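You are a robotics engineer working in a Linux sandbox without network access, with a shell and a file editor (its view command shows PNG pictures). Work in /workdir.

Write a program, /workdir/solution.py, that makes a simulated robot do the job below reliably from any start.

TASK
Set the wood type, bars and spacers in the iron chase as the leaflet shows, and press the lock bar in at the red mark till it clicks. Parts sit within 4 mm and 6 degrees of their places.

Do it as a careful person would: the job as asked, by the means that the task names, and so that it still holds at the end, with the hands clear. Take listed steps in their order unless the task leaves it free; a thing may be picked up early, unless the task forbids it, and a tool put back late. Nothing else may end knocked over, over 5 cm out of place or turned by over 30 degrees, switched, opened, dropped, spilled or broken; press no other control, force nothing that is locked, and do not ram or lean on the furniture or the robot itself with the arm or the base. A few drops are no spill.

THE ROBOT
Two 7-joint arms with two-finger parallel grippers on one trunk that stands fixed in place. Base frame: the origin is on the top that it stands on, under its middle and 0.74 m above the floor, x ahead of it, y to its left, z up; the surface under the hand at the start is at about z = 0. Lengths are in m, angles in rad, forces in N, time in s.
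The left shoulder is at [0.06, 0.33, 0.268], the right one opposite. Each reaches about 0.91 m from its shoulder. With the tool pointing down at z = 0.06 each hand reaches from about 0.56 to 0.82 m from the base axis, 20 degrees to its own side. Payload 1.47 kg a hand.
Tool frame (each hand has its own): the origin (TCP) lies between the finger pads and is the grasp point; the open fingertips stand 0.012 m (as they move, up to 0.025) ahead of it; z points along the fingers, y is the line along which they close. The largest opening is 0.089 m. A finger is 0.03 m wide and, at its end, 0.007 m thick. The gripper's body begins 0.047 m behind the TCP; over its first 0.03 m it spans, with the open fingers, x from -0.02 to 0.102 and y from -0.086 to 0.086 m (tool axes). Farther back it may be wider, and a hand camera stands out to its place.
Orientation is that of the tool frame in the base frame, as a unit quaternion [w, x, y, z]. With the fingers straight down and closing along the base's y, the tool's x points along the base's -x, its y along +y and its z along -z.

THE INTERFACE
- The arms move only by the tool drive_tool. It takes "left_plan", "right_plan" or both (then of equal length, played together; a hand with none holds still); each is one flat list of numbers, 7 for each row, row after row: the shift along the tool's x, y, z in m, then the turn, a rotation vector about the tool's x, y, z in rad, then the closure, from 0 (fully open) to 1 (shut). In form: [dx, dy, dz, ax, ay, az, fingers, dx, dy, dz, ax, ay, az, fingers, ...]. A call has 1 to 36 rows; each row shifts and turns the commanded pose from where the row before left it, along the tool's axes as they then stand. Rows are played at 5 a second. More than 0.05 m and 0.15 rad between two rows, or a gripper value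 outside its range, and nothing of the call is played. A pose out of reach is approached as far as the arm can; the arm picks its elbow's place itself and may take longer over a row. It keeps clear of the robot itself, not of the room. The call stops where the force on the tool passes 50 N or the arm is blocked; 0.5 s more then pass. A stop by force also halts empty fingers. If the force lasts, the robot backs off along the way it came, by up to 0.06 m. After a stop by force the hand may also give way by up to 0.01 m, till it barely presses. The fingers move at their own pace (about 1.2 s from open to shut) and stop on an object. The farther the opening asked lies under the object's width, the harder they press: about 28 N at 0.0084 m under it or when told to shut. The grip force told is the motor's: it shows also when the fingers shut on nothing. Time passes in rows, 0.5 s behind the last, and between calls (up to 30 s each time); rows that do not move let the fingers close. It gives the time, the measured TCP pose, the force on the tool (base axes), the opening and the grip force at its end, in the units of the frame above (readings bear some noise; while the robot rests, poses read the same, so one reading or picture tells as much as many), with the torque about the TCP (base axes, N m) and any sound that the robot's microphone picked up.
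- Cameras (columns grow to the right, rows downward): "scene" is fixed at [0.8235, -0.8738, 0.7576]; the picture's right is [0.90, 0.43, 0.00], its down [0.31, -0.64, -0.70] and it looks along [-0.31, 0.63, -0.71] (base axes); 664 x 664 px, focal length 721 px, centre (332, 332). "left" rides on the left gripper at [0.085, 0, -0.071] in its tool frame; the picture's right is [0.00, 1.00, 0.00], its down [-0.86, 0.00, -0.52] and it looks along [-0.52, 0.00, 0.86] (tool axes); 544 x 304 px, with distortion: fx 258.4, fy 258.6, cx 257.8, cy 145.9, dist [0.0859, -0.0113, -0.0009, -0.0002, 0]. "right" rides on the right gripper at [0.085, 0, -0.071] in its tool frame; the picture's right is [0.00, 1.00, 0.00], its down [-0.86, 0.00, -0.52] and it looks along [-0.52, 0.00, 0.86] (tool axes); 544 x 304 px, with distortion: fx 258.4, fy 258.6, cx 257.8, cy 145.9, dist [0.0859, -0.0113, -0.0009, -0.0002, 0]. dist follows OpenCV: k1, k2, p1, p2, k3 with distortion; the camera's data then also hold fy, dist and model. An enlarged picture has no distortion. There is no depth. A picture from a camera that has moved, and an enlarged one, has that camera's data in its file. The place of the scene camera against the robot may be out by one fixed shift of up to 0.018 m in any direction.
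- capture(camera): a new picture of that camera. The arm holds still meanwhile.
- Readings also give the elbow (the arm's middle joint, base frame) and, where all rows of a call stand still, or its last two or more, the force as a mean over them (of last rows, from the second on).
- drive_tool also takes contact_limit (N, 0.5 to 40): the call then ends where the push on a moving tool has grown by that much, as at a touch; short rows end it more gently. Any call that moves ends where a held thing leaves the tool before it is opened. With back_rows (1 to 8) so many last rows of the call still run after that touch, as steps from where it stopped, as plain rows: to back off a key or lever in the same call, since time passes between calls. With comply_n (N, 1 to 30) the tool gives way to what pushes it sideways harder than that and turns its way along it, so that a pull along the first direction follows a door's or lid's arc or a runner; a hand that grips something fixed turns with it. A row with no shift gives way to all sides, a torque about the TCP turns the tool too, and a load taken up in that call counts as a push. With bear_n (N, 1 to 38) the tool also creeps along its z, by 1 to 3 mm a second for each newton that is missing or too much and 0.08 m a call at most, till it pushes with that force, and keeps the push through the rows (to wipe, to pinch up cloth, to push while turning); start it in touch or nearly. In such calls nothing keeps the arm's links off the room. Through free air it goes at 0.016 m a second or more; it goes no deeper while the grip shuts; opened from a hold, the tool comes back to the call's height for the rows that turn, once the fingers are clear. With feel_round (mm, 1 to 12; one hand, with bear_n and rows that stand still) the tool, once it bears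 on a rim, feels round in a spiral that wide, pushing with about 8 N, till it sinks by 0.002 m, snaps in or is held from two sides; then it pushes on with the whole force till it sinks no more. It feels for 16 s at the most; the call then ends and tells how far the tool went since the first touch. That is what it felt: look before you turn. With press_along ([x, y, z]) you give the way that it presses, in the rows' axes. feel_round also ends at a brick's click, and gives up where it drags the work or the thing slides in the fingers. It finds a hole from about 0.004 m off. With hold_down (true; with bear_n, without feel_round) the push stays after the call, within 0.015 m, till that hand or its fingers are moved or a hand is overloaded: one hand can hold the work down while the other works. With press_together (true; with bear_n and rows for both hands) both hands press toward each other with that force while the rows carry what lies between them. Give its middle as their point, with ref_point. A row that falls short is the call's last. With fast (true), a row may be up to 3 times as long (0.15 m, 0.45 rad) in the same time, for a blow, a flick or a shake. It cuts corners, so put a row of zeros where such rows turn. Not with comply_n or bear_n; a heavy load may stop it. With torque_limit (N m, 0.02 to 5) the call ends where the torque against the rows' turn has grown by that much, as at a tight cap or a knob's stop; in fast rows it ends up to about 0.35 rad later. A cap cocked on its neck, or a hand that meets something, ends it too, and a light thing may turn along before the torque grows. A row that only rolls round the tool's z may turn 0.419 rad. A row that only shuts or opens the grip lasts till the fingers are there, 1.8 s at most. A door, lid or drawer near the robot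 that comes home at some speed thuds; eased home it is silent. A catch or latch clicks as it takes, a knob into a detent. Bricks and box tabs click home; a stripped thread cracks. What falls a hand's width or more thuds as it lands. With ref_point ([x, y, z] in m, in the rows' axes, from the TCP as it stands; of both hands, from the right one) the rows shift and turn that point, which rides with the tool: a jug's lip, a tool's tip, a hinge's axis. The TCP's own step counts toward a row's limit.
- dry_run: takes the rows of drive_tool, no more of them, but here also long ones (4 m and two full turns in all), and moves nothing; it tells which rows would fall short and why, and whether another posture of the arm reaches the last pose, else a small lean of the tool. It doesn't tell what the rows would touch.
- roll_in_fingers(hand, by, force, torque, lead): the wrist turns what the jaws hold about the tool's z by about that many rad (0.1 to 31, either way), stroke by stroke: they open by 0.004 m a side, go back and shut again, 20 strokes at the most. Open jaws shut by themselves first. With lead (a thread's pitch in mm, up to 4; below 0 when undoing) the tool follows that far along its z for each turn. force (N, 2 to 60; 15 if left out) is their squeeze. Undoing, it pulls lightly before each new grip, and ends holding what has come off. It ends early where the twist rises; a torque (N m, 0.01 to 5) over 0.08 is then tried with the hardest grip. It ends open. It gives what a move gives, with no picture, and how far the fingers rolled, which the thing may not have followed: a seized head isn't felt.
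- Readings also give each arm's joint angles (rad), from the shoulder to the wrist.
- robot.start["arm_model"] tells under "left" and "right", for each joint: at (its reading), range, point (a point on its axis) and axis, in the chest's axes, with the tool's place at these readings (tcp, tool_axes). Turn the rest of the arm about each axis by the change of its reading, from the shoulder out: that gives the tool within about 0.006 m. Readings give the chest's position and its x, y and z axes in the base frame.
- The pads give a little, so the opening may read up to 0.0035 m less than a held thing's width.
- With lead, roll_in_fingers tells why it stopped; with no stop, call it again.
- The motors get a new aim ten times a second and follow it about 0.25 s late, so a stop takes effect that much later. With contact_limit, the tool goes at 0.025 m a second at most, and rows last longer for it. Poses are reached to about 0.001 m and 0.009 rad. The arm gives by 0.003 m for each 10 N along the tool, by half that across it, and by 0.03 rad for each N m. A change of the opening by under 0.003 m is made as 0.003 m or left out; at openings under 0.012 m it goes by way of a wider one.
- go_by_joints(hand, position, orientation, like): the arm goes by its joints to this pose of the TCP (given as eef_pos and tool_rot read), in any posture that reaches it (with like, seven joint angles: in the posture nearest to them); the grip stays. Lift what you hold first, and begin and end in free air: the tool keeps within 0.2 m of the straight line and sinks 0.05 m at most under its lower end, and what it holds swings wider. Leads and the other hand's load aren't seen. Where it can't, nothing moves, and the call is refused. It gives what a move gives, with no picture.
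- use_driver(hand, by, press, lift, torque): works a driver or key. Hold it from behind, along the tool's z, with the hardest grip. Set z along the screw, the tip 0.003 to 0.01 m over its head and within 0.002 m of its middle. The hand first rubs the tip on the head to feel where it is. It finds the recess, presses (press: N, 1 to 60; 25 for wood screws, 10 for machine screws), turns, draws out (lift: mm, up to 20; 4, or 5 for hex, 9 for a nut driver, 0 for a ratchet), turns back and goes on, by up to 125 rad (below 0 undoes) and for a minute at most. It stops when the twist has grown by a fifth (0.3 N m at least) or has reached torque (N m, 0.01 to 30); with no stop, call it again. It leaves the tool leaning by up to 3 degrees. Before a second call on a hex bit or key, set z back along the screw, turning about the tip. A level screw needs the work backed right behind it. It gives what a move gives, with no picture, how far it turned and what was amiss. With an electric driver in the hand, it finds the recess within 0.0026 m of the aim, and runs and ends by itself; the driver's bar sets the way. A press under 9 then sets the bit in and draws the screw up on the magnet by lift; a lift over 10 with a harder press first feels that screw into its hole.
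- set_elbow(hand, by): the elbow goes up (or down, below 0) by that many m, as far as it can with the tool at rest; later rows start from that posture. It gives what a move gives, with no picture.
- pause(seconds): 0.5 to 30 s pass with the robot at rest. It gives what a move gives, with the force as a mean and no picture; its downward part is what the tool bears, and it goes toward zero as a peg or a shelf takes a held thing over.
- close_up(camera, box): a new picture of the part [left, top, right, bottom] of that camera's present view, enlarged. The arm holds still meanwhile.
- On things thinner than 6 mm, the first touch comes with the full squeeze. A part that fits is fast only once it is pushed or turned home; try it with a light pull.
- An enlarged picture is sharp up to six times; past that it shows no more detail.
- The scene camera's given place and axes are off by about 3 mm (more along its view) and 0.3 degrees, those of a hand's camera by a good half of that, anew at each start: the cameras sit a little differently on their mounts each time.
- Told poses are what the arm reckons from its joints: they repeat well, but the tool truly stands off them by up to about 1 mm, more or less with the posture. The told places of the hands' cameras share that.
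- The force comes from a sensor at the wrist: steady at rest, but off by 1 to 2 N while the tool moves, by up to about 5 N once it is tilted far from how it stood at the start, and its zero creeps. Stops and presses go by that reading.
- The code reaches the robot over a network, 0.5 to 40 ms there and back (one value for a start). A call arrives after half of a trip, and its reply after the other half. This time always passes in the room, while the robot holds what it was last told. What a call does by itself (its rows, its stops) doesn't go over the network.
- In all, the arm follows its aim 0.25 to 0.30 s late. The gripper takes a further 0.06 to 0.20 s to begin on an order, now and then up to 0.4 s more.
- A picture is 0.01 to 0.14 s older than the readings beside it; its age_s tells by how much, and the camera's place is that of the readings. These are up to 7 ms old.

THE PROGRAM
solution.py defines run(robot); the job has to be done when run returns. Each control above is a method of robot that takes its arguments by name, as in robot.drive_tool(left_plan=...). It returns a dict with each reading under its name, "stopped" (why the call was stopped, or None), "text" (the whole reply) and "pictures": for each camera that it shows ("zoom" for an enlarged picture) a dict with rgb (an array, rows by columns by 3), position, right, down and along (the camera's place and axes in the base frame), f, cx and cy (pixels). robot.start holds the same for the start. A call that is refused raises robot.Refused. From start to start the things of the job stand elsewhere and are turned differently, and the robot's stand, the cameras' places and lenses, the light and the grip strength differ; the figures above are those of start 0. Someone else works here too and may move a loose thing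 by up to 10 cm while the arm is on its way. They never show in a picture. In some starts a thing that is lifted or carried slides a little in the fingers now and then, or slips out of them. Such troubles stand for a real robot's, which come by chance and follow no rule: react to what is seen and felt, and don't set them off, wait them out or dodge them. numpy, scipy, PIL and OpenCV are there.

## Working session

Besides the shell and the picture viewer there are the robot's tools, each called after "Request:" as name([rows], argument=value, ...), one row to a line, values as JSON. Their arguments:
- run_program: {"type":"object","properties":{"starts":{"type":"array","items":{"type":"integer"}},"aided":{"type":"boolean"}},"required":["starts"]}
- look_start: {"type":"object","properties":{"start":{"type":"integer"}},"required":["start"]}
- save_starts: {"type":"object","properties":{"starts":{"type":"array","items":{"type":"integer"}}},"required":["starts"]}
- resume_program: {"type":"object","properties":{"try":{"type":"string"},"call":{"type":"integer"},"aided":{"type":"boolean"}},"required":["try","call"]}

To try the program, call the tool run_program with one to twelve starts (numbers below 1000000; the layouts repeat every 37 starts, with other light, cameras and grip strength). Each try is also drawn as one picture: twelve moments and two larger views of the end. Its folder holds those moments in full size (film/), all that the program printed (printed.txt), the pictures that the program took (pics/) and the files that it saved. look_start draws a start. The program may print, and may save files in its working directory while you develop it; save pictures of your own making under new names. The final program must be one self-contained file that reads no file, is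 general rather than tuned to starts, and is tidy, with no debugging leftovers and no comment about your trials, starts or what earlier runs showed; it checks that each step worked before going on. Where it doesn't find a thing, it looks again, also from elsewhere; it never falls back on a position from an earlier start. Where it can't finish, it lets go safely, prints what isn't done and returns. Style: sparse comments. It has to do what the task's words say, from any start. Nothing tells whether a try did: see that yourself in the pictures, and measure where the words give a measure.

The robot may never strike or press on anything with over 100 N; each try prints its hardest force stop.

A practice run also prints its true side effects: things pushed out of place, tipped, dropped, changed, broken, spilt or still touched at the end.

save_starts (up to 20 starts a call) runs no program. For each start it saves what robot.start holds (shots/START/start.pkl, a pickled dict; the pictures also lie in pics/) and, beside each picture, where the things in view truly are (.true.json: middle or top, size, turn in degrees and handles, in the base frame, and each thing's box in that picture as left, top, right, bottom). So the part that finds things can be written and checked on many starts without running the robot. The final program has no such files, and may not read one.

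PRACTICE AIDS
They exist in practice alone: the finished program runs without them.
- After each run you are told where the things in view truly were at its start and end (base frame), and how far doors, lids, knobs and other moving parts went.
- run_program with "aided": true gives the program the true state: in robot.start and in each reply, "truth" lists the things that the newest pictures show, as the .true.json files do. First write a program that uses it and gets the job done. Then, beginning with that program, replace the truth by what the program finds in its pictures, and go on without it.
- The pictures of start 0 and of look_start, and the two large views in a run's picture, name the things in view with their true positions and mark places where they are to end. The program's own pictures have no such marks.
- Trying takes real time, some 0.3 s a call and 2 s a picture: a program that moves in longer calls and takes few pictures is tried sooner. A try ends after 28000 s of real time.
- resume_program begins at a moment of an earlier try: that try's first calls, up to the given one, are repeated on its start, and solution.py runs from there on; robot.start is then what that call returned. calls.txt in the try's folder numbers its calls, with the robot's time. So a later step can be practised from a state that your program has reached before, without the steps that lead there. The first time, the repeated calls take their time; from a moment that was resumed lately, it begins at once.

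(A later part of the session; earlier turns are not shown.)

```bash
cd /workdir; cat src/60_bench.py src/70_grips.py
```

```text
# ---------------------------------------------------------------- the workplace

# What stands round the chase, in the frame that the chase has at first.
TABLE = box([-900, -900, -60], [900, 900, -14])
BOARD = box([-390, -122, -14], [390, 152, -5])
LEAFLET = moved(pose([0, 0.168, -0.014], [-37 * DEG, 0, 0]), [box([-130, 0, 0], [334, 150, 290])])
PAINTS = box([-900, 290, -14], [900, 900, 220])
ROOM = [TABLE, BOARD, PAINTS, *LEAFLET]
OVER_LOOSE_PARTS = box([-900, -900, -14], [900, 900, 19])
FLOOR = box([-75, -81, -5], [75, 81, 0])

SPACERS = 2
SIGHT = CAMERA_MOUNT[:3, :3] @ unit(np.array([0, -0.12, 1]))


def corners_of(boxes, grow=0.0):
    return np.vstack([apply(T, CORNERS * (half + grow)) for T, half in boxes])


class Bench:
    """Moves the hand about, takes its pictures and keeps what they tell of the things on the table."""

    def __init__(self, robot):
        self.robot, self.arm, self.eye = robot, Arm(robot, "right"), Eye()
        self.lens = robot.start["pictures"]["right"]
        self.room, self.chase, self.loose, self.set, self.held = None, None, [], {}, None
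        self.misses = []

    @property
    def fixed(self):
        return [] if self.room is None else moved(self.room, ROOM) + moved(self.chase, [FLOOR, *WALLS])

    def solids(self, but=None):
        return self.fixed + solids_of(part for part in [*self.loose, *self.set.values()] if part is not but)

    def near_chase(self, point, margin):
        return np.all(np.abs(apply(inverse(self.chase), point)[:2]) < CHASE_BODY[1][:2] + margin)

    def travel(self, goal):
        """Takes the hand over all that may lie about, no higher than it must, to a pose in free air."""
        arm = self.arm
        solids = self.solids() + ([] if self.room is None else moved(self.room, [OVER_LOOSE_PARTS]))
        body = hand_boxes(max(arm.opening, arm.asked)) + (self.held.solids if self.held else [])
        for rise in (0, 0.01, 0.02, 0.035, 0.06, 0.1, 0.15, 0.22):
            top = max(arm.aim[2, 3], goal[2, 3]) + rise
            up, over = (shifted(T, (top - T[2, 3]) * UP) for T in (arm.aim, goal))
            if all(clearance(moved(T, body), solids) > 5 * MM for T in arm.way(up, over, 0.015, True)):
                break
        rising = arm.way(arm.aim, up, 0.03) + [up] if top > arm.aim[2, 3] + MM else []
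        sinking = [over] + arm.way(over, goal, 0.03) if top > goal[2, 3] + MM else []
        if arm.play(rising + arm.way(up, over, 0.03, True) + sinking + [goal]):
            raise Trouble("the hand was stopped on its way")
        arm.arrive(goal)

    def shoot(self, points=None, masked=True):
        """An enlarged picture that holds the points, or the whole view."""
        lens = self.lens
        size = np.array(lens["rgb"].shape[1::-1])
        low, high = np.zeros(2), size
        if points is not None:
            seen = apply(inverse(self.arm.measured @ CAMERA_MOUNT @ self.eye.offset), points)
            rays = seen[:, :2] / np.maximum(seen[:, 2:], 0.01)
            bulge = 1 + lens["dist"][0] * np.minimum(np.sum(rays ** 2, 1, keepdims=True), 1.5)
            pixels = [lens["cx"], lens["cy"]] + lens["f"] * rays * bulge
            low, high = np.clip(pixels.min(0), 0, size - 50), np.clip(pixels.max(0), 50, size)
        reply = self.robot.close_up(camera="right", box=[int(x) for x in (*low, *high)])
        return Picture(reply["pictures"]["zoom"], self.eye, self.arm.measured[:3, 3], self.arm.opening, masked)

    def viewpoints(self, target, distance, heading, lean=0.0, offsets=((0, 0, 0),)):
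        """Tool poses, turned and leaning as near to the wish as may be, from which the camera sees the target."""
        solids = self.solids()
        options = product(np.arange(-180, 180, 20) * DEG, np.array([0, 15, 30, 42, -15, -30]) * DEG)
        for spin, tilt in sorted(options, key=lambda x: abs(x[0]) + 5 * abs(x[1] - lean)):
            R = pointing_down(heading + spin, tilt)
            eye = target - distance * R @ SIGHT
            poses = [pose(eye + offset - R @ CAMERA_MOUNT[:3, 3], R) for offset in offsets]
            if all(self.arm.posture(T) is not None and clearance(moved(T, hand_boxes(OPEN)), solids) > 0.02 for T in poses):
                return poses
        return []

    def views(self, poses, points=None):
        pictures = []
        self.arm.asked = OPEN
        for T in sorted(poses, key=lambda T: apart(T, self.arm.aim)[0]):
            self.travel(T)
            if T[2, 3] > 0.12 and not pictures:
                self.arm.straighten()
            pictures.append(self.shoot(points))
        return pictures

    def two_views(self, target, distance, heading, lean, points=None):
        across = 0.27 * distance * np.array([-np.sin(heading), np.cos(heading), 0])
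        return self.views(self.viewpoints(target, distance, heading, lean, (across, -across)), points)

    def nearer(self, heading):
        """The heading or its opposite, whichever is nearer to the tool's."""
        return heading + np.pi * (abs(wrap(heading - heading_of(self.arm.aim))) > np.pi / 2)

    def spot_chase(self):
        for x, y in ((0.47, 0.0), (0.42, 0.2), (0.42, -0.2), (0.3, 0.0)) * 2:
            middle = np.r_[self.arm.shoulder[:2] + (x, y), 0.027]
            for picture in self.views(self.viewpoints(middle, 0.5, self.arm.azimuth(middle), 15 * DEG)):
                self.eye.balance(picture)
                ground = Ground(picture, middle, 0.5, lambda points: True, 2.5 * CELL)
                layers = [ground.layer("iron"), ground.layer("red")]
                for _, _, top in ground.search(["chase"], 5, layers, ground.layer("iron", 0.06) > 0.12, 0.65):
                    yield shifted(top, -RIM * UP)

    def find_chase(self):
        """Finds the chase, and learns from it and from the fingertips how the camera sits."""
        for guess in self.spot_chase():
            self.room = self.chase = guess
            of_chase, heading = [], heading_of(guess)
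            for spin, distance in ((0, 0.24), (0, 0.16), (90, 0.3), (180, 0.24), (-75, 0.32)):
                poses = self.viewpoints(apply(guess, RIM * UP), distance, heading + spin * DEG)
                of_chase += self.views(poses, corners_of(moved(guess, [CHASE_BODY]), 12 * MM))
            for T in self.viewpoints(apply(guess, [0, -0.25, 0]), 0.22, heading - 90 * DEG):
                self.travel(T)
            tips = [apply(self.arm.measured, [0, side * OPEN / 2, tip_ahead(OPEN)]) for side in (-1, 1)]
            of_fingers = [self.shoot(tip + CORNERS * 20 * MM, masked=False) for tip in tips]
            self.room = self.chase = calibrate(self.eye, guess, of_chase, of_fingers)
            if support(CHASE, self.chase, of_chase)[0] > 0.55 and self.feel_floor():
                return
            self.room, self.eye.offset = None, np.eye(4)
        raise Trouble("the chase was not found")

    def feel_floor(self):
        """Touches the floor of the empty chase, and corrects its height and the camera's by that."""
        arm = self.arm
        arm.fingers(0)
        touch = pose(self.chase[:3, 3] + tip_ahead(0) * UP, pointing_down(heading_of(self.chase)))
        self.travel(shifted(touch, 0.025 * UP))
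        felt = (not arm.creep(shifted(touch, 4 * MM * UP))) and arm.creep(shifted(touch, -4 * MM * UP), 0.7 * MM, 3.0)
        error = arm.measured[2, 3] - touch[2, 3]
        arm.line(shifted(touch, 0.03 * UP))
        if felt:
            self.room = self.chase = shifted(self.chase, error * UP)
            self.eye.offset = shifted(self.eye.offset, -error * CAMERA_MOUNT[2, :3])
        return felt

    def move_chase(self, T):
        for part in self.set.values():
            part.T = T @ inverse(self.chase) @ part.T
        self.chase = T

    def shows_chase(self, pictures, T, others=()):
        return support(CHASE, T, pictures, solids_of(self.set.values()) + list(others), 1.5)[0] > 0.45

    def follow_chase(self, pictures):
        """Fits the chase anew; tells whether it is where it was thought to be, or nearly."""
        T = fit(CHASE, self.chase, pictures, (2, 1.5, 1, 0.8, 0.6), solids_of(self.set.values()), FLAT)
        found = self.shows_chase(pictures, T)
        if found:
            self.move_chase(T)
        return found

    def view_chase(self, margin=5 * MM):
        return self.two_views(apply(self.chase, RIM * UP), 0.22, self.nearer(heading_of(self.chase)), 30 * DEG,
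                              corners_of(moved(self.chase, [CHASE_BODY]), margin))

    def find_chase_again(self):
        for guess in self.spot_chase():
            self.move_chase(shifted(guess, (self.room[2, 3] - guess[2, 3]) * UP))
            pictures = self.view_chase(15 * MM)
            self.move_chase(fit(CHASE_OUTSIDE, self.chase, pictures, (12, 9, 6, 5, 4, 3, 2), held=FLAT))
            if self.follow_chase(pictures):
                return pictures
        raise Trouble("the chase was not found again")

    def look(self, target, heading, distance=0.22, lean=15 * DEG):
        """Looks at a place from two sides and renews what is known of the loose parts at its height."""
        pictures = self.two_views(target, distance, heading, lean)
        middle = np.r_[target[:2], max(self.chase[2, 3] + 15 * MM, target[2] + 8 * MM)]

        def in_view(part):
            corners = corners_of(part.solids)
            return (pictures and corners[:, 2].max() > middle[2] - 15 * MM
                    and all(picture.shows(corners).mean() > 0.7 for picture in pictures))

        def wanted(points):
            return apply(inverse(self.room), points)[..., 1] < 0.2

        found = find_parts(pictures, middle, distance, self.fixed + solids_of(self.set.values()), wanted)
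        self.loose = [part for part in self.loose if not in_view(part)]
        for part in found:
            if part.score < 0.8 and sum(np.linalg.norm(part.place - miss) < 0.015 for miss in self.misses) > 1:
                continue
            rivals = [other for other in self.loose if clearance(part.solids, other.solids) < -4 * MM]
            if in_view(part) or not rivals:
                self.loose = [other for other in self.loose if other not in rivals] + [part]
        spacers = sorted((part for part in self.loose if part.kind.name == "spacer"), key=lambda part: -part.score)
        to_set = SPACERS - sum(part.kind.name == "spacer" for part in self.set.values())
        self.loose = [part for part in self.loose if part not in spacers[to_set:]]
        return pictures

    def look_round(self, place, spin=0.0):
        self.look(place, self.nearer(heading_of(self.room) + spin), 0.29)

# ---------------------------------------------------------------- grips

HOVER = 0.04
LEANS = np.array([0, 15, -15, 30, -30, 36, -36, 44, -44, 54, -54]) * DEG
SKEWS = np.array([0, 15, -15, 30, -30, 45, -45]) * DEG
PAD = np.array(list(product(np.arange(-13, 14, 2), [0], -np.arange(2, 30, 2)))) * MM


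class Grip:
    """A tool pose in a part's frame, with the width that the fingers hold; they may come at the part askew."""

    def __init__(self, tip, x, z, width, skew=(0, 0, 0)):
        self.T = pose(tip - tip_ahead(width) * z, np.column_stack([x, np.cross(z, x), z]))
        self.width, self.approach = width, pose(rotation=skew) @ self.T


def backed(T, distance):
    return T @ pose([0, 0, -distance])


def setting_grip(kind, depth, side):
    """From above across the row, with the fingers clear of the side that goes against the neighbour."""
    along = 0 if kind.long else FINGER_HALF_WIDTH + 1.5 * MM - kind.half[0]
    return Grip(np.array([along, 0, kind.half[2] - depth]), side * X_AXIS, -UP, 2 * kind.solids[-1][1][1])


def rough_grips(part):
    """Grips for a part however it lies, as (cost, grip)."""
    (body, half), up = part.kind.solids[0], part.T[2, :3]
    upright = np.eye(3)[np.abs(up).argmax()]
    for across, width in zip(np.eye(3), 2 * half):
        if abs(across @ up) > 0.45 or width > 0.06:
            continue
        down = unit(across * (across @ up) - up)
        aside, bottom = np.cross(across, down), np.abs(down) @ half
        reach = np.abs(aside) @ half
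        for lean, along, margin in product(LEANS, np.array([0, 0.35, -0.35, 0.7, -0.7]) * reach, np.array([3, 7, 11, 15]) * MM):
            z = turn(across * lean) @ down
            tip = body[:3, 3] + along * aside + (bottom - margin - FINGER_HALF_WIDTH * abs(np.sin(lean))) * down
            pad = tip - body[:3, 3] + PAD @ np.array([np.cross(across, z), across, z])
            touching = pad[np.all(np.abs(pad) < half, 1)]
            if len(touching) < 16:
                continue
            cost = abs(lean) / 0.5 + 30 / len(touching) + np.linalg.norm(touching.mean(0)) / 0.02
            central = not part.kind.long and len(touching) > 35 and abs(touching.mean(0) @ aside) < 5 * MM
            for side, skew in product((1, -1), SKEWS if central else SKEWS[:1]):
                yield cost + abs(skew) / 0.15, Grip(tip, side * np.cross(across, z), z, width, skew * upright)


def best_opening(bench, part, tool, width):
    """The opening that leaves the fingers most room on their way in, or None if there is too little."""
    if any(bench.arm.posture(T) is None for T in (tool, backed(tool, HOVER))):
        return None
    others = near(part.place, bench.solids(but=part), 0.2)
    if clearance(moved(tool, hand_boxes(width)), others) < 1.5 * MM:
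        return None
    rooms = {}
    for opening in width + np.array([18, 26, 13, 9, 6]) * MM:
        hand = [solid for back in (0, HOVER / 2) for solid in moved(backed(tool, back), hand_boxes(opening))]
        rooms[opening] = min(clearance(hand, others), clearance(hand, part.solids) - MM)
        if rooms[opening] > 4 * MM:
            return opening
    opening = max(rooms, key=rooms.get)
    return opening if rooms[opening] > 1.5 * MM else None
```

```bash
cd /workdir; sed -n 1,290p src/80_job.py
```

```text
# ---------------------------------------------------------------- the forme

FORME = (["bar"], ["spacer", *"NEPO", "spacer"], ["bar"], [*"OIDUTS"], ["bar"], ["lock"])
GAP = 0.4 * MM


class Slot:
    """A part's place in the chase's frame."""

    def __init__(self, kind, x, y, row, last):
        self.kind, self.row, self.last, self.T = kind, row, last, pose([x, y, kind.half[2]])

    @property
    def solids(self):
        return moved(self.T, self.kind.solids)

    def touches(self, other):
        return other is not self and clearance(self.solids, other.solids) < MM


def lay_out():
    slots, back = [], HALF_DEPTH - MM
    for row, names in enumerate(FORME):
        kinds = [KINDS[name] for name in names]
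        left = -(sum(kind.size[0] + GAP for kind in kinds) - GAP) / 2
        for i, kind in enumerate(kinds):
            slots.append(Slot(kind, left + kind.half[0], back - kind.half[1], row, i == len(kinds) - 1))
            left += kind.size[0] + GAP
        back -= kinds[0].size[1] + GAP
    return slots


SLOTS = lay_out()
LOCK = SLOTS[-1]


def letting_go(slot, grip_pose, width):
    """How high over the floor and how far short of its place a part has to be let go, for the fingers' sake."""
    solids = [FLOOR, *WALLS] + solids_of(SLOTS[:SLOTS.index(slot)])
    hand = moved(slot.T @ grip_pose, finger_boxes(width) + finger_boxes(width + 4 * MM))
    room = slot.T[1, 3] - slot.kind.half[1] + HALF_DEPTH - FINGER_THIN - 3 * MM
    shorts = [short for short in np.arange(11, 20, 2) * MM if short < room] or [0]
    for drop, short in product(np.arange(0.5, 5.6, 0.5) * MM, shorts):
        if clearance(moved(pose([MM, -short, drop]), hand), solids) > 0.9 * MM:
            return drop, short
    return None


@lru_cache(None)
def grip_depth(slot):
    """The deepest grip with which the part can be put on the floor, else a shallow one."""
    for depth in np.array([12, 10, 9, 8, 7]) * MM:
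        grip = setting_grip(slot.kind, depth, 1)
        plan = letting_go(slot, grip.T, grip.width)
        if plan and plan[0] < 1.1 * MM and depth < slot.kind.half[2] + 2 * MM:
            return depth
    return 6 * MM


# ---------------------------------------------------------------- the job

BOARD_PLACES = [(x, 0.015, 0) for x in (0.32, 0.17, -0.17, -0.32)]
OUTER_PLACES = [(-0.45, 0.03, 0), (0.43, 0, 0), (0.3, -0.17, 0), (0.1, -0.2, 0), (-0.1, -0.2, 0), (-0.27, -0.13, 0),
                (-0.3, 0.17, 0)]
CHASE_PLACES = [(0, 0, 0), (0, 0, 0.03)]
STAGES = [(x, y) for y in (-0.185, -0.245) for x in (0.15, 0.05, 0.25, -0.05)]
BACK, LEFT, FRONT, RIGHT = np.arange(4) * np.pi / 2
OVER_BARS, OVER_TYPE = 18.5 * MM, 24.5 * MM
TRIES = 12


class Job:
    def __init__(self, robot):
        self.robot, self.bench = robot, Bench(robot)
        self.arm, self.width, self.widened, self.locked = self.bench.arm, 0.0, None, False
        self.tries, self.pushes = Counter(), Counter()

    def park_other_hand(self):
        other = Arm(self.robot, "left")
        high = shifted(other.aim, (0.42 - other.aim[2, 3]) * UP)
        other.line(high, high, pose(np.r_[other.shoulder[:2] + (0.27, 0.03), 0.42], high[:3, :3]))

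    def error(self, slot, T):
        """How far a pose is off the slot: along x, y and z of the chase, and turned."""
        local = inverse(self.bench.chase @ slot.T) @ T
        ways = 1 + slot.kind.two_way
        return np.r_[local[:3, 3], wrap(ways * heading_of(local)) / ways]

    def hemming(self, slot):
        """The slots next to this one that come later in the forme, but are filled already."""
        return [other for other in SLOTS[SLOTS.index(slot):] if other in self.bench.set and slot.touches(other)]

    # ------------------------------------------------------------ taking

    def seek(self, slot):
        """A part that is or may be the one for the slot, seen just now, with the pictures that show it."""
        bench = self.bench

        def candidates():
            return [part for part in bench.loose
                    if part.kind is slot.kind or (slot.kind.letter and part.kind in BLOCKS)]

        def merit(part):
            return (min(part.score, 0.65) + 0.05 * bool(self.direct(part, slot)) - 0.2 * part.toppled
                    - 0.05 * np.linalg.norm(part.place - bench.chase[:3, 3]) + 0.2 * bench.near_chase(part.place, 0))

        places = [*apply(bench.room, BOARD_PLACES), *apply(bench.chase, CHASE_PLACES), *apply(bench.room, OUTER_PLACES)]
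        search = [(place, spin) for spin in (0, np.pi / 2) for place in places]
        for _ in range(len(search) + 6):
            if not candidates():
                if not search:
                    break
                bench.look_round(*search.pop(0))
                continue
            old = max(candidates(), key=merit)
            if old.toppled and abs(old.T[2, 2]) < 0.7:
                pictures = bench.look(old.place, np.arctan2(old.T[1, 2], old.T[0, 2]) + np.pi, lean=0)
            else:
                pictures = bench.look(old.place, bench.nearer(heading_of(old.T)))
            if old in bench.loose:
                bench.loose.remove(old)
            for part in candidates():
                if np.linalg.norm(part.place - old.place) < 0.02:
                    return part, pictures
        raise Hopeless(f"no {slot.kind.name} was found")

    def direct(self, part, slot):
        """A grip with which the part can go straight into the slot: (turn of the part, grip, opening) or None."""
        bench, options = self.bench, []
        if part.toppled or part.kind is not slot.kind:
            return None
        for flip, side in product((np.eye(4), HALF_TURN)[:1 + part.kind.two_way], (1, -1)):
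            grip = setting_grip(part.kind, grip_depth(slot), side)
            if self.arm.posture(bench.chase @ slot.T @ grip.T) is None:
                continue
            tool = part.T @ flip @ grip.T
            if opening := best_opening(bench, part, tool, grip.width):
                spin = abs(wrap(heading_of(tool) - heading_of(self.arm.aim)))
                options.append((opening / MM - spin + side, flip, grip, opening))
        return max(options, key=lambda option: option[0])[1:] if options else None

    def pick(self, part, grip, opening, pictures):
        bench, arm, kind = self.bench, self.arm, part.kind
        arm.asked = opening
        bench.travel(backed(part.T @ grip.approach, HOVER))
        picture = bench.shoot(corners_of(part.solids, 12 * MM))
        others = near(part.place, bench.solids(but=part), 0.11)
        flat = np.abs(part.T[2, :3]).max() > 0.99999
        T = fit(kind.shape, part.T, [picture] + pictures * (not flat), (2.5, 2, 1.5, 1, 1), others, FLAT if flat else FREE)
        bench.misses.append(part.place)
        if judge(kind, T, [picture], others) < 0.4 or apart(T, part.T)[0] > 6 * MM:
            raise Trouble(f"the {kind.name} is no longer where it was")
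        part.T, tool = T, T @ grip.approach
        arm.line(backed(tool, 0.75 * HOVER))
        if arm.creep(tool):
            arm.line(backed(tool, HOVER), step=0.01)
            raise Trouble(f"the fingers met something at the {kind.name}")
        before = arm.measured
        arm.fingers(grip.width - 12 * MM)
        widest = grip.width if np.allclose(grip.approach, grip.T) else np.linalg.norm(kind.size[:2])
        if not grip.width - 5 * MM < arm.opening < widest + 2.5 * MM:
            arm.fingers(opening)
            arm.line(backed(tool, HOVER), step=0.01)
            raise Trouble(f"the fingers missed the {kind.name}")
        bench.misses.pop()
        bench.loose.remove(part)
        bench.held, self.width = Part(kind, inverse(grip.T)), grip.width
        bench.held.T[[0, 2], 3] = (inverse(before) @ T)[[0, 2], 3]
        arm.line(shifted(tool, 8 * MM * UP), shifted(backed(tool, 0.01), 0.02 * UP), step=0.008)
        self.check_hold()

    @property
    def holding(self):
        return self.bench.held and self.arm.opening > self.width - 7 * MM

    def check_hold(self):
        if not self.holding:
            raise Trouble(f"the {self.bench.held.kind.name} slipped from the fingers")

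    def see_held(self):
        """Measures how far the part has slid down in the fingers, and whether it still sits square."""
        bench, held = self.bench, self.bench.held
        self.check_hold()
        picture = bench.shoot()
        kept = np.kron(np.eye(2), picture.tool[:3, :3].T)[[0, 3, 4]]
        tries = []
        for slide in np.array([0, 2.5, 5, 7.5]) * MM:
            T = fit(held.kind.shape, picture.tool @ shifted(held.T, slide * UP), [picture], (1.5, 1, 0.8, 0.6, 0.6), held=kept)
            tries.append((judge(held.kind, T, [picture]) - slide / 0.08, inverse(picture.tool) @ T))
        held.score, T = max(tries, key=lambda x: x[0])
        if T[2, 3] - held.place[2] > 1.5 * MM:
            held.T = shifted(held.T, (T[2, 3] - held.place[2] - 0.5 * MM) * UP)
        return picture

    def release(self):
        """Opens a little and draws the hand back; returns the part as it was let go."""
        bench, arm = self.bench, self.arm
        part = Part(bench.held.kind, arm.measured @ bench.held.T)
        arm.fingers(max(self.width, arm.opening) + 4 * MM)
        bench.held = None
        arm.line(backed(arm.aim, 0.025), step=0.008)
        return part

    # ------------------------------------------------------------ taking anew

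    def stage_for(self, kind, grip, width, up):
        """A pose on the free table for a part held so, with this axis of it upward."""
        bench = self.bench
        solids = bench.solids()
        things = [solid for solid in solids if solid[1][0] < 0.5]
        axis = np.cross(up, UP)
        lying = turn((unit(axis) if axis.any() else X_AXIS) * np.arccos(up[2]))
        spins = (0, 180) if kind.long else (0, 180, 90, -90, 45, -45, 135, -135)
        options = []
        for (x, y), spin in product(STAGES, spins):
            T = bench.room @ pose([x, y, np.abs(up) @ kind.half - 14 * MM], turn(spin * DEG * UP) @ lying)
            tool = T @ grip
            if (clearance(moved(T, kind.solids), things) > 0.035
                    and clearance(moved(tool, hand_boxes(width + 4 * MM)), solids) > MM
                    and (q := self.arm.posture(tool)) is not None):
                options.append((abs(q[4]) + 3 * max(0, 0.6 - q[5]) + 0.3 * abs(q[6]) + abs(q[3] - 2), T))
        return min(options, key=lambda option: option[0])[1] if options else None

    def move_aside(self, part, pictures):
        """Carries a part to the free table, turning it nearer to upright if it is not."""
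        options = []
        for cost, grip in rough_grips(part):
            ups = [up for up in np.r_[np.eye(3), -np.eye(3)] if abs(up @ grip.T[:3, 1]) < 0.1 and -up @ grip.T[:3, 2] > 0.45]
            options += [(cost - 6 * up[2] - 2 * np.log(-up @ grip.T[:3, 2]), grip, up) for up in ups
                        if up[2] > part.T[2, 2] + 0.5 or not part.toppled and up[2] > 0.5]
        for _, grip, up in sorted(options, key=lambda option: option[0]):
            opening = best_opening(self.bench, part, part.T @ grip.approach, grip.width)
            stage = self.stage_for(part.kind, grip.T, grip.width, up) if opening else None
            if stage is not None:
                self.pick(part, grip, opening, pictures)
                self.put_down(stage)
                return True
        return False

    def put_down(self, stage):
        bench, arm = self.bench, self.arm
        tool = stage @ inverse(bench.held.T)
        bench.travel(shifted(tool, 0.02 * UP))
        self.check_hold()
        arm.creep(shifted(tool, -6 * MM * UP), 2 * MM, 3.0)
        self.check_hold()
        bench.loose.append(Part(self.release().kind, stage))

    def put_back(self):
        """Lays what the hand holds on the free table."""
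        held = self.bench.held
        upward = (self.arm.aim @ held.T)[2, :3]
        up = np.sign(upward) * (np.abs(upward) == np.abs(upward).max())
        stage = self.stage_for(held.kind, inverse(held.T), self.width, up)
        if stage is None:
            raise Trouble(f"there is no room to put the {held.kind.name} down")
        self.put_down(stage)

    # ------------------------------------------------------------ setting

    def gap(self, slot):
        """The middle of the gap that the set parts leave at a slot, as x and y from the slot."""
        def beside(side):
            return [self.error(other, part.T)[0] for other, part in self.bench.set.items()
                    if other.row == slot.row and other.touches(slot) and side * (other.T[0, 3] - slot.T[0, 3]) > 0]

        return sum((beside(side) or [0.6 * MM * side])[0] for side in (-1, 1)) / 2, -0.7 * MM

    def lower(self, slot):
        """Brings the held part down into the chase, against the part or wall on its left, and lets it go."""
        bench, arm, kind = self.bench, self.arm, slot.kind

        def tool(x, y, z, pitch=0.0):
            return bench.chase @ shifted(slot.T, [x, y, z]) @ pose(rotation=-pitch * Y_AXIS) @ inverse(bench.held.T)

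        def offset():
            return self.error(slot, arm.measured @ bench.held.T)[:3]

        def slide(x, y, z, pitch=0.0, play=0.3 * MM):
            goal, force = tool(x, y, z, pitch), arm.read("contact_force")
            way = unit(goal[:3, 3] - arm.aim[:3, 3])
            touched = arm.creep(goal, 0.8 * MM, 3.0) or (force - arm.read("contact_force")) @ way > 1.3
            self.check_hold()
            return (offset() - play * way @ bench.chase[:3, :3])[:2] if touched else (x, y)

        def sink(x, y, z, pitch=0.0):
            touched = arm.creep(tool(x, y, z, pitch), 2 * MM)
            self.check_hold()
            if touched and offset()[2] > max(z + 3 * MM, 8 * MM):
```

```bash
cd /workdir; sed -n 290,530p src/80_job.py; cat dev/hook.py dev/chaos.py
```

```text
            if touched and offset()[2] > max(z + 3 * MM, 8 * MM):
                raise Trouble(f"the {kind.name} met something in the chase")
            return offset()[2] + 0.8 * MM if touched else z

        bench.travel(tool(3 * MM, -13 * MM * (slot is not LOCK), 0.03))
        picture = self.see_held()
        if not bench.shows_chase([picture], bench.chase, moved(picture.tool, bench.held.solids)):
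            raise Trouble("the chase is no longer where it was")
        plan = letting_go(slot, inverse(bench.held.T), self.width)
        if bench.held.score < 0.4 or plan is None:
            raise Trouble(f"the {kind.name} has slid in the fingers")
        drop, short = plan
        x, y, over_rim = 3 * MM, -short if short else -2.5 * MM, RIM + 1.5 * MM
        if hemmed := self.hemming(slot):
            x, y = self.gap(slot)
            drop = OVER_TYPE - kind.half[2] - bench.held.place[2] + tip_ahead(self.width)
        arm.line(tool(x, y, 0.026))
        if kind.long:
            x, pitch = 2 * MM, 2.5 * DEG
            if not short:
                _, y = slide(x, 0.6 * MM, sink(x, y, over_rim))
            x, _ = slide(-2.2 * MM, y, sink(x, y, RIM + 0.5 * MM, pitch), pitch, 0.8 * MM)
            x = max(x, -1.2 * MM)
            sink(x, y, max(RIM - 2.5 * MM, drop))
            sink(x, y, drop)
        elif hemmed:
            sink(x, y, drop)
        elif slot.last:
            x, _ = slide(-1.5 * MM, y, sink(x, y, over_rim), play=0.6 * MM)
            sink(x, y, drop)
        else:
            slide(-0.6 * MM, y, sink(x, y, drop))
        part = self.release()
        part.T = pose(np.r_[part.place[:2], bench.chase[2, 3] + kind.half[2]], heading_of(part.T) * UP)
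        bench.set[slot] = part

    def push(self, slot, toward, beyond=MM):
        """Pushes a set part till it stops or is that far beyond its slot; tells whether the fingers had room."""
        bench, arm, part = self.bench, self.arm, self.bench.set[slot]
        frame = bench.chase @ pose(rotation=toward * UP)
        place = apply(inverse(frame), part.place)
        way = apply(inverse(frame) @ bench.chase, slot.T[:3, 3])[1] + beyond - place[1]
        others = moved(inverse(frame), bench.solids(but=part))
        heading = np.round(heading_of(inverse(frame) @ arm.aim) / np.pi) * np.pi
        high, over = part.kind.size[2] - FINGER_STEP + MM, OVER_BARS if part.kind.letter else RIM + 1.2 * MM
        # (turn of the tool, opening, height of the tips): with the fingers' flat, with their edges, with one finger
        styles = [(90, 0.06, 4 * MM) if part.kind.long else (0, 0, high), (90, 0, 5.5 * MM), (0, 0.033, high),
                  (0, 0.042, high), (0, 0, over), (0, 0.062, over)]
        for (spin, opening, tips), aside, flip in product(styles, np.array([0, 3, -3, 6, -6, 9, -9]) * MM, (0, np.pi)):
            behind = part.kind.half[int(toward in (BACK, FRONT))] + (FINGER_HALF_WIDTH if spin else opening / 2 + FINGER_THIN)
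            touch = pose([place[0] + aside, place[1] - behind, tips + tip_ahead(opening)],
                         pointing_down(heading + spin * DEG + flip))
            start, end = shifted(touch, -1.8 * MM * Y_AXIS), shifted(touch, way * Y_AXIS)
            nearly = shifted(touch, max(way - beyond - 2.5 * MM, -1.8 * MM) * Y_AXIS)
            fingers = moved(start, hand_boxes(opening)) + moved(nearly, hand_boxes(opening))
            if clearance(fingers, others) > 0.9 * MM and arm.posture(frame @ start) is not None:
                break
        else:
            return False
        arm.fingers(opening)
        bench.travel(frame @ shifted(start, (0.031 - tips) * UP))
        if not arm.creep(frame @ start):
            arm.creep(frame @ end, 1.5 * MM)
            reached = apply(inverse(frame), arm.measured[:3, 3])[1] - touch[1, 3]
            part.T = pose(apply(frame, place + max(reached, 0) * Y_AXIS), bench.chase[:3, :3])
            arm.line(shifted(arm.aim, -2 * MM * frame[:3, 1]))
        arm.line(shifted(arm.aim, 0.03 * UP), step=0.01)
        return True

    def widen(self, slot):
        """Pushes the parts that hem an empty slot in away from it."""
        for other in self.hemming(slot):
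            toward = RIGHT if other.row == slot.row else FRONT
            if other.kind.long:
                # The fingers cannot get at a bar from the gap, so they push it with a letter of the row.
                row = [mate for mate in self.bench.set if mate.row == slot.row and mate.kind.letter]
                other = min(row, key=lambda mate: abs(mate.T[0, 3] - slot.T[0, 3] / 2), default=other)
            self.push(other, toward, 3.5 * MM)
        self.widened = slot
        self.inspect()

    def inspect(self):
        """Measures the set parts anew; those that are not seated near their places count as loose again."""
        bench = self.bench
        pictures = bench.view_chase()
        if not bench.follow_chase(pictures):
            pictures = bench.find_chase_again()
        for slot, part in list(bench.set.items()):
            if not (self.seen_in(slot, pictures) and self.pushable(slot, part)):
                bench.loose.append(bench.set.pop(slot))

    def seen_in(self, slot, pictures):
        """Fits a set part to the pictures; tells whether they show it."""
        bench = self.bench
        kind, part = slot.kind, bench.set[slot]
        others = near(part.place, bench.fixed + solids_of(x for x in bench.set.values() if x is not part), 0.11)
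        for reaches in ((2, 1.5, 1, 0.8, 0.8), (5, 4, 3, 2, 1.5, 1, 0.8, 0.8)):
            T = fit(kind.top, part.T, pictures, reaches, others, LEVEL if slot is LOCK else FLAT)
            part.score = judge(kind, T, pictures, others, kind.top)
            if part.score > 0.65:
                break
            # Later parts hide the edges of the low ones, whose colour then has to do.
            if self.hemming(slot) and not kind.letter and colouring(kind, part.T, pictures, others) > 0.6:
                return True
        part.T = T
        return part.score > 0.45

    def pushable(self, slot, part):
        """Whether the part stands on the floor of the chase where pushing brings it into the slot."""
        x, y, z, angle = self.error(slot, part.T)
        return (part.kind is slot.kind and tilt_of(part.T) < 3 * DEG and abs(z) < (7 if slot is LOCK else 2) * MM
                and -4 * MM < x < 9 * MM and -0.03 < y < 5 * MM and abs(angle) < 12 * DEG)

    def wanted_push(self, slot):
        x, y, _, angle = self.error(slot, self.bench.set[slot].T)
        if slot is LOCK or self.pushes[slot] >= 4:
            return None
        if x > (2.5 * MM if slot.last else 0.9 * MM) and not slot.kind.long and y > -1.2 * MM:
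            return LEFT
        return BACK if y < -1.2 * MM or abs(angle) > 4 * DEG else None

    def fill(self, slot):
        """Takes the next step toward getting a part into the slot."""
        bench = self.bench
        part, pictures = self.seek(slot)
        if self.pushable(slot, part):
            bench.loose.remove(part)
            bench.set[slot] = part
        elif not (way := self.direct(part, slot)):
            nearest = sorted(bench.loose, key=lambda other: clearance(other.solids, part.solids))
            if not any(self.move_aside(other, pictures) for other in nearest[:4]
                       if clearance(other.solids, part.solids) < 0.04):
                raise Trouble(f"the {part.kind.name} cannot be taken")
        elif self.hemming(slot) and self.widened is not slot:
            self.widen(slot)
        else:
            flip, grip, opening = way
            part.T, self.widened = part.T @ flip, None
            self.pick(part, grip, opening, pictures)
            self.lower(slot)
            self.pushes.clear()
            if self.hemming(slot):
                self.inspect()

    def press(self):
        """Presses on the lock bar's red rib, harder and harder till it clicks."""
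        bench, arm = self.bench, self.arm
        self.inspect()
        if len(bench.set) < len(SLOTS):
            return
        part = bench.set[LOCK]
        top = pose(part.place + (part.kind.half[2] + tip_ahead(0)) * UP, pointing_down(bench.nearer(heading_of(part.T))))
        arm.fingers(0)
        bench.travel(shifted(top, 0.016 * UP))
        clicks = arm.clicks
        if arm.creep(shifted(top, -6 * MM * UP), MM):
            for force in (10, 18, 25, 32, 38):
                if arm.clicks == clicks:
                    arm.play([arm.aim] * 10, bear_n=force)
            if arm.clicks == clicks:
                arm.creep(shifted(arm.aim, -0.025 * UP), 0.7 * MM, 40.0)
        arm.line(shifted(arm.aim, 0.04 * UP), step=0.01)
        self.locked = arm.clicks > clicks
        if not self.locked:
            raise Trouble("the lock bar did not click")

    # ------------------------------------------------------------ the whole

    def step(self):
        for slot in SLOTS:
            if slot not in self.bench.set:
                return self.attempt(slot, self.fill, slot)
            if (toward := self.wanted_push(slot)) is not None:
                self.pushes[slot] += 1
                if self.push(slot, toward):
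                    return self.inspect()
        self.attempt("pressing", self.press)

    def attempt(self, name, action, *arguments):
        self.tries[name] += 1
        if self.tries[name] > TRIES:
            raise Hopeless("a step failed again and again")
        action(*arguments)

    def recover(self):
        """Gets the hand free and empty after a step that went wrong, and looks at what came of it."""
        bench, arm = self.bench, self.arm
        where = apply(arm.measured, [0, 0, 0.02])
        if where[2] < 0.08:
            arm.line(shifted(arm.aim, 0.03 * UP), step=0.01)
        if self.holding:
            self.put_back()
        else:
            bench.held = None
            bench.look_round(np.r_[where[:2], bench.chase[2, 3]])
        if bench.near_chase(where, 0.06):
            self.inspect()

    def work(self):
        action = self.step
        while not self.locked:
            try:
                action()
                action = self.step
            except (Trouble, self.robot.Refused):
                self.tries["recovering"] += 0.25
                if self.tries["recovering"] > TRIES:
                    raise Hopeless("too many steps failed")
                action = self.recover

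    def leave(self):
        """Empties the hand and takes it up, clear of the work."""
        arm = self.arm
        with suppress(Trouble, self.robot.Refused):
            if self.holding:
                self.put_back()
        arm.line(shifted(arm.aim, max(0.2 - arm.aim[2, 3], 0) * UP))

    def left_undone(self):
        errors = {slot: self.error(slot, part.T) for slot, part in self.bench.set.items()}
        undone = [f"the {slot.kind.name} (part {i}) is not in its place" for i, slot in enumerate(SLOTS, 1)
                  if slot not in errors or np.hypot(*errors[slot][:2]) > 4 * MM or abs(errors[slot][3]) > 6 * DEG]
        return undone + ["the lock bar has not clicked"] * (not self.locked)


def run(robot):
    job = Job(robot)
    try:
        job.park_other_hand()
        job.bench.find_chase()
        for place in apply(job.bench.room, BOARD_PLACES):
            job.bench.look_round(place)
        job.work()
        job.inspect()
    except (Trouble, Hopeless, robot.Refused) as reason:
        print(f"Stopped: {reason}.")
    job.leave()
    undone = job.left_undone()
    print("Not done: " + "; ".join(undone) + "." if undone else "The forme is set and the lock bar has clicked.")


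# ================= dev hook
import pickle, traceback, time, base64
np.set_printoptions(precision=1, suppress=True, linewidth=220)
LOG = open('log.txt', 'w'); REC = []; JOB = [None]; STATES = {}; LOOKS = []
def log(*a): print(*a, file=LOG, flush=True)
class Spy:
    def __init__(s, robot): s.r = robot; s.start = robot.start; s.Refused = robot.Refused; s.n = 0; s.truth = None
    def __getattr__(s, name):
        def call(**k):
            try: r = getattr(s.r, name)(**k)
            except s.Refused as e: log('      REFUSED', name, str(e)[:200]); s.n += 1; REC.append((name, k, {})); raise
            s.n += 1
            REC.append((name, k, r))
            if name == 'close_up': s.truth = r.get('truth')
            else:
                extra = ' '.join('%s=%s' % (x[:4], v) for x, v in k.items() if 'plan' not in x and x not in ('position', 'orientation', 'like', 'hand'))
                snd = [l for l in r['text'].split('\n') if 'heard' in l.lower()]
                if r.get('stopped') or snd or name != 'drive_tool' or 'bear_n' in k: log('      #%d' % s.n, name[:5], extra, (r.get('stopped') or '').split(';')[0].replace('(right hand): the force on the tool changed by as much as was asked', 'touch').replace('stopped in ', ''), snd or '', r.get('right_contact_force'))
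            return r
        return call
def rel(T, C):
    L = inverse(C) @ T
    return '%s %s' % (L[:3, 3] * 1e3, turn_of(L) / DEG)
def wrapm(cls, name, after=None, before=None):
    f = getattr(cls, name)
    def g(self, *a, **k):
        if before: before(self, *a, **k)
        try: r = f(self, *a, **k)
        except Trouble as e:
            if not getattr(e, 'seen', 0): log('   #%d %s TROUBLE %s' % (JOB[0].robot.n, name, e))
            e.seen = 1; raise
        if after: after(self, r, *a, **k)
        return r
    setattr(cls, name, g)
def N(): return '#%d' % JOB[0].robot.n
def parts_text(b, parts): return ' '.join('%s(%.0f,%.0f,%.0f t%.0f %.2f)' % (p.kind.name, *(apply(inverse(b.room), p.place) * 1e3), tilt_of(p.T) / DEG, p.score) for p in parts)
def true_of(part):
    T = [t for t in JOB[0].robot.truth or [] if t['name'].endswith({'lock': 'lock bar', 'bar': 'furniture bar', 'block': ''}.get(part.kind.name, ' ' + part.kind.name.lower()))]
    if not T: return ''
    t = min(T, key=lambda t: np.linalg.norm(t['centre'] - part.place))
    return 'TRUE-EST %s yaw %.0f tilt %s' % (JOB[0].bench.chase[:3, :3].T @ (t['centre'] - part.place) * 1e3, wrap(2 * (t['yaw'] * DEG - heading_of(part.T))) / 2 / DEG, t.get('tilt'))
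def a_chase(b, r): log(N(), 'chase', b.chase[:3, 3] * 1e3, '%.2f' % (heading_of(b.chase) / DEG), 'eye', b.eye.offset[:3, 3] * 1e3, turn_of(b.eye.offset) / DEG)
wrapm(Bench, 'find_chase', a_chase); wrapm(Bench, 'find_chase_again', a_chase)
def a_look(b, pics, target, heading, distance=0.22, lean=0):
    LOOKS.append(dict(n=JOB[0].robot.n, count=len(pics), target=target, distance=distance, chase=b.chase, room=b.room, set=[(SLOTS.index(s), p.T) for s, p in b.set.items()]))
wrapm(Bench, 'look', a_look)
wrapm(Bench, 'look_round', lambda b, r, place, spin=0: log(N(), 'round', apply(inverse(b.room), place) * 1e3, len(b.loose), parts_text(b, b.loose) if JOB[0].tries else ''))
def a_follow(b, r, P):
    sc = support(CHASE, b.chase, P, solids_of(b.set.values()))
    if not r or sc[0] < 0.7 or apart(b.chase, b.room)[0] > 1.5 * MM: log('  ', N(), 'follow', r, rel(b.chase, b.room), '%.2f %d' % sc)
wrapm(Bench, 'follow_chase', a_follow)
wrapm(Job, 'work', before=lambda j: log(N(), 'survey', len(j.bench.loose), parts_text(j.bench, j.bench.loose)))
wrapm(Job, 'seek', lambda j, r, slot: log(N(), 't=%.0f' % j.arm.reply['clock'], 'SLOT', SLOTS.index(slot), parts_text(j.bench, [r[0]]), 'loose', len(j.bench.loose), true_of(r[0])))
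def a_pick(j, r, part, grip, opening, pics): log('  ', N(), 'picked', part.kind.name, 'open %.0f width %.1f read %.1f' % (opening * 1e3, grip.width * 1e3, j.arm.opening * 1e3), 'lean %.0f' % (180 - tilt_of(j.arm.aim) / DEG), true_of(part)); j.hold0 = j.bench.held.T.copy()
wrapm(Job, 'pick', a_pick)
def a_held(j, p):
    h = j.bench.held
    log('  ', N(), 'held', rel(h.T, j.hold0), '%.2f' % h.score, true_of(Part(h.kind, p.tool @ j.hold0)))
wrapm(Job, 'see_held', a_held)
wrapm(Bench, 'feel_floor', lambda b, r: log(N(), 'floor', r))
wrapm(Job, 'release', lambda j, r: log('  ', N(), 'released', rel(r.T, j.bench.chase @ (next(s for s in SLOTS if s not in j.bench.set).T if j.bench.near_chase(r.place, 0) else np.eye(4)))))
wrapm(Job, 'push', lambda j, r, slot, toward, beyond=0: log('  ', N(), 'pushed' if r else 'nopush', SLOTS.index(slot), ['back', 'left', 'front', 'right'][int(round(toward / np.pi * 2))], j.error(slot, j.bench.set[slot].T)[:2] * 1e3, 'opening %.0f' % (j.arm.opening * 1e3)))
def a_inspect(j, r):
    b = j.bench; L = list(b.set.items()); full = len(L) == 16 or len(L) != j.before
    E = {s: j.error(s, p.T) for s, p in L}
    log('  ', N(), 'inspect %d/%d' % (len(L), j.before), ' '.join('%s(%.1f,%.1f,%.1f|%.2f)' % (p.kind.name[:2], *(E[s][:2] * 1e3), E[s][3] / DEG, p.score) for s, p in L if full or s is L[-1][0] or p.score < .65 or np.hypot(*E[s][:2]) > 2.5 * MM or abs(E[s][3]) > 2.5 * DEG), true_of(L[-1][1]) if L else '', ('STRAY ' + parts_text(b, b.loose[len(L) - j.before:])) if len(L) != j.before else '')
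wrapm(Job, 'inspect', a_inspect, lambda j: setattr(j, 'before', len(j.bench.set)))
def kkey(k): return k.name if k.name != 'block' else 'block' + BLOCKS[k].name
ALLK = {kkey(k): k for k in [*KINDS.values(), *BLOCKS]}
def save(j):
    b = j.bench
    STATES[j.robot.n] = dict(chase=b.chase, room=b.room, loose=[(kkey(p.kind), p.T, p.score) for p in b.loose], set=[(SLOTS.index(s), p.T) for s, p in b.set.items()], eye=(b.eye.offset, b.eye.white), aim=j.arm.aim, asked=j.arm.asked)
wrapm(Job, 'step', before=save)
for _n in ('lower', 'put_down', 'move_aside', 'press', 'fill', 'leave'): wrapm(Job, _n)
wrapm(Job, 'recover', lambda j, r: log(N(), 'recovered'))
_init = Job.__init__
def _i(self, robot):
    JOB[0] = self; _init(self, robot)
    if RESUME:
        s, b = RESUME['state'], self.bench
        b.chase, b.room = s['chase'], s.get('room', s['chase']); b.eye.offset, b.eye.white = s['eye']; self.arm.aim, self.arm.asked = s['aim'], s['asked']
        b.loose = [Part(ALLK[n], T, sc) for n, T, sc in s['loose']]; b.set = {SLOTS[i]: Part(SLOTS[i].kind, T) for i, T in s['set']}
        self.park_other_hand = b.find_chase = lambda: None
        def work():
            del b.look_round
            if 'meddle' in globals(): meddle(self)
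            Job.work(self)
        b.look_round = lambda *a: None; self.work = work
Job.__init__ = _i
_run = run
def run(robot):
    spy = Spy(robot); t = time.time()
    if RESUME: spy.start = {**RESUME['start'], **RESUME['reply']}; spy.n = RESUME['n']
    first = spy.n
    try: _run(spy)
    except Exception: log(traceback.format_exc()); print(traceback.format_exc()[-300:])
    finally:
        log('real %.0f s' % (time.time() - t))
        pickle.dump(dict(start=spy.start, rec=REC, first=first, states=STATES, looks=LOOKS), open('rec.pkl', 'wb'))

# ================= chaos (dev only): the robot itself drops parts and takes set ones out
CH = dict(rng=None, drops=None, outs=None, n=0, live=False)
def chaos_init(j):
    if CH['rng'] is None:
        rng = CH['rng'] = np.random.default_rng(int(j.robot.start['pictures']['right']['rgb'].sum()) + SEED)
        CH['drops'] = set(rng.choice(18, DROPS, replace=False).tolist())
        ks = sorted(rng.choice(np.arange(4, 16), OUTS, replace=False).tolist())
        CH['outs'] = {k: int(rng.choice([i for i in range(k - 1) if SLOTS[i].kind.letter] + ([0] if k == 4 else [7] if k in (9, 10, 11) else []))) for k in ks}
        log('CHAOS', CH['drops'], CH['outs'])
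_travel = Bench.travel
def travel(b, goal):
    j = JOB[0]; arm = j.arm
    if b.held and not CH['live'] and b.near_chase(goal[:3, 3], 0):
        CH['n'] += 1
        if CH['n'] - 1 in CH['drops']:
            real = j.robot.drive_tool
            def once(**k):
                del j.robot.drive_tool
                rows = np.array(k['right_plan']).reshape(-1, 7); cut = int(CH['rng'].integers(0, len(rows))); shut = rows[0, 6]
                rows = rows[:cut + 3].copy(); rows[cut:, 6] = 1 - (j.width + 0.012) / OPEN
                real(right_plan=rows.ravel().tolist())
                r = dict(real(right_plan=[0.0] * 6 + [float(shut)])); r['stopped'] = 'chaos'
                log('   CHAOS drop', b.held.kind.name, 'row', cut, 'at', apply(inverse(b.room), np.array(r['right_eef_pos'])) * 1e3)
                return r
            j.robot.drive_tool = once
    return _travel(b, goal)
Bench.travel = travel
def take_out(j, i):
    b, arm, slot = j.bench, j.arm, SLOTS[i]; part = b.set[slot]; kind = slot.kind; rng = CH['rng']
    top = part.T @ pose([0.055 * kind.long, 0, 0])
    w = kind.size[1]; tips = (14.0 if i == 0 else 5 if kind.long else 18.3) * MM
    if i == 7: tips = 24.5 * MM; return log('   CHAOS skipped')
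    tool = pose(np.r_[top[:2, 3], b.chase[2, 3] + tips + tip_ahead(w)], pointing_down(b.nearer(heading_of(b.chase))))
    arm.fingers(w + 8 * MM); b.travel(shifted(tool, 0.03 * UP)); arm.creep(tool); arm.fingers(w - 12 * MM)
    arm.line(shifted(tool, 0.035 * UP), step=0.005)
    n = len(b.set)
    spot = [0, -0.055, 0.002] if n <= 8 and (kind.long or rng.random() < 0.6) else [rng.uniform(-.08, .08), -0.16, -0.012]
    goal = pose(apply(b.chase, spot) + (tips + tip_ahead(w)) * UP + (tool[:3, 3] - part.place) * [1, 1, 0], turn(rng.uniform(-.5, .5) * UP * (not kind.long)) @ tool[:3, :3])
    arm.line(pose(np.r_[goal[:2, 3], arm.aim[2, 3]], goal[:3, :3])); arm.creep(goal); arm.fingers(w + 6 * MM); arm.line(shifted(goal, 0.05 * UP))
    log('   CHAOS took out', i, kind.name, 'with', n, 'set, to', np.array(spot) * 1e3)
_fill = Job.fill
def fill(j, slot):
    chaos_init(j); k = SLOTS.index(slot)
    if k in CH['outs'] and len(j.bench.set) == k:
        CH['live'] = True; take_out(j, CH['outs'].pop(k)); CH['live'] = False
    return _fill(j, slot)
Job.fill = fill
```

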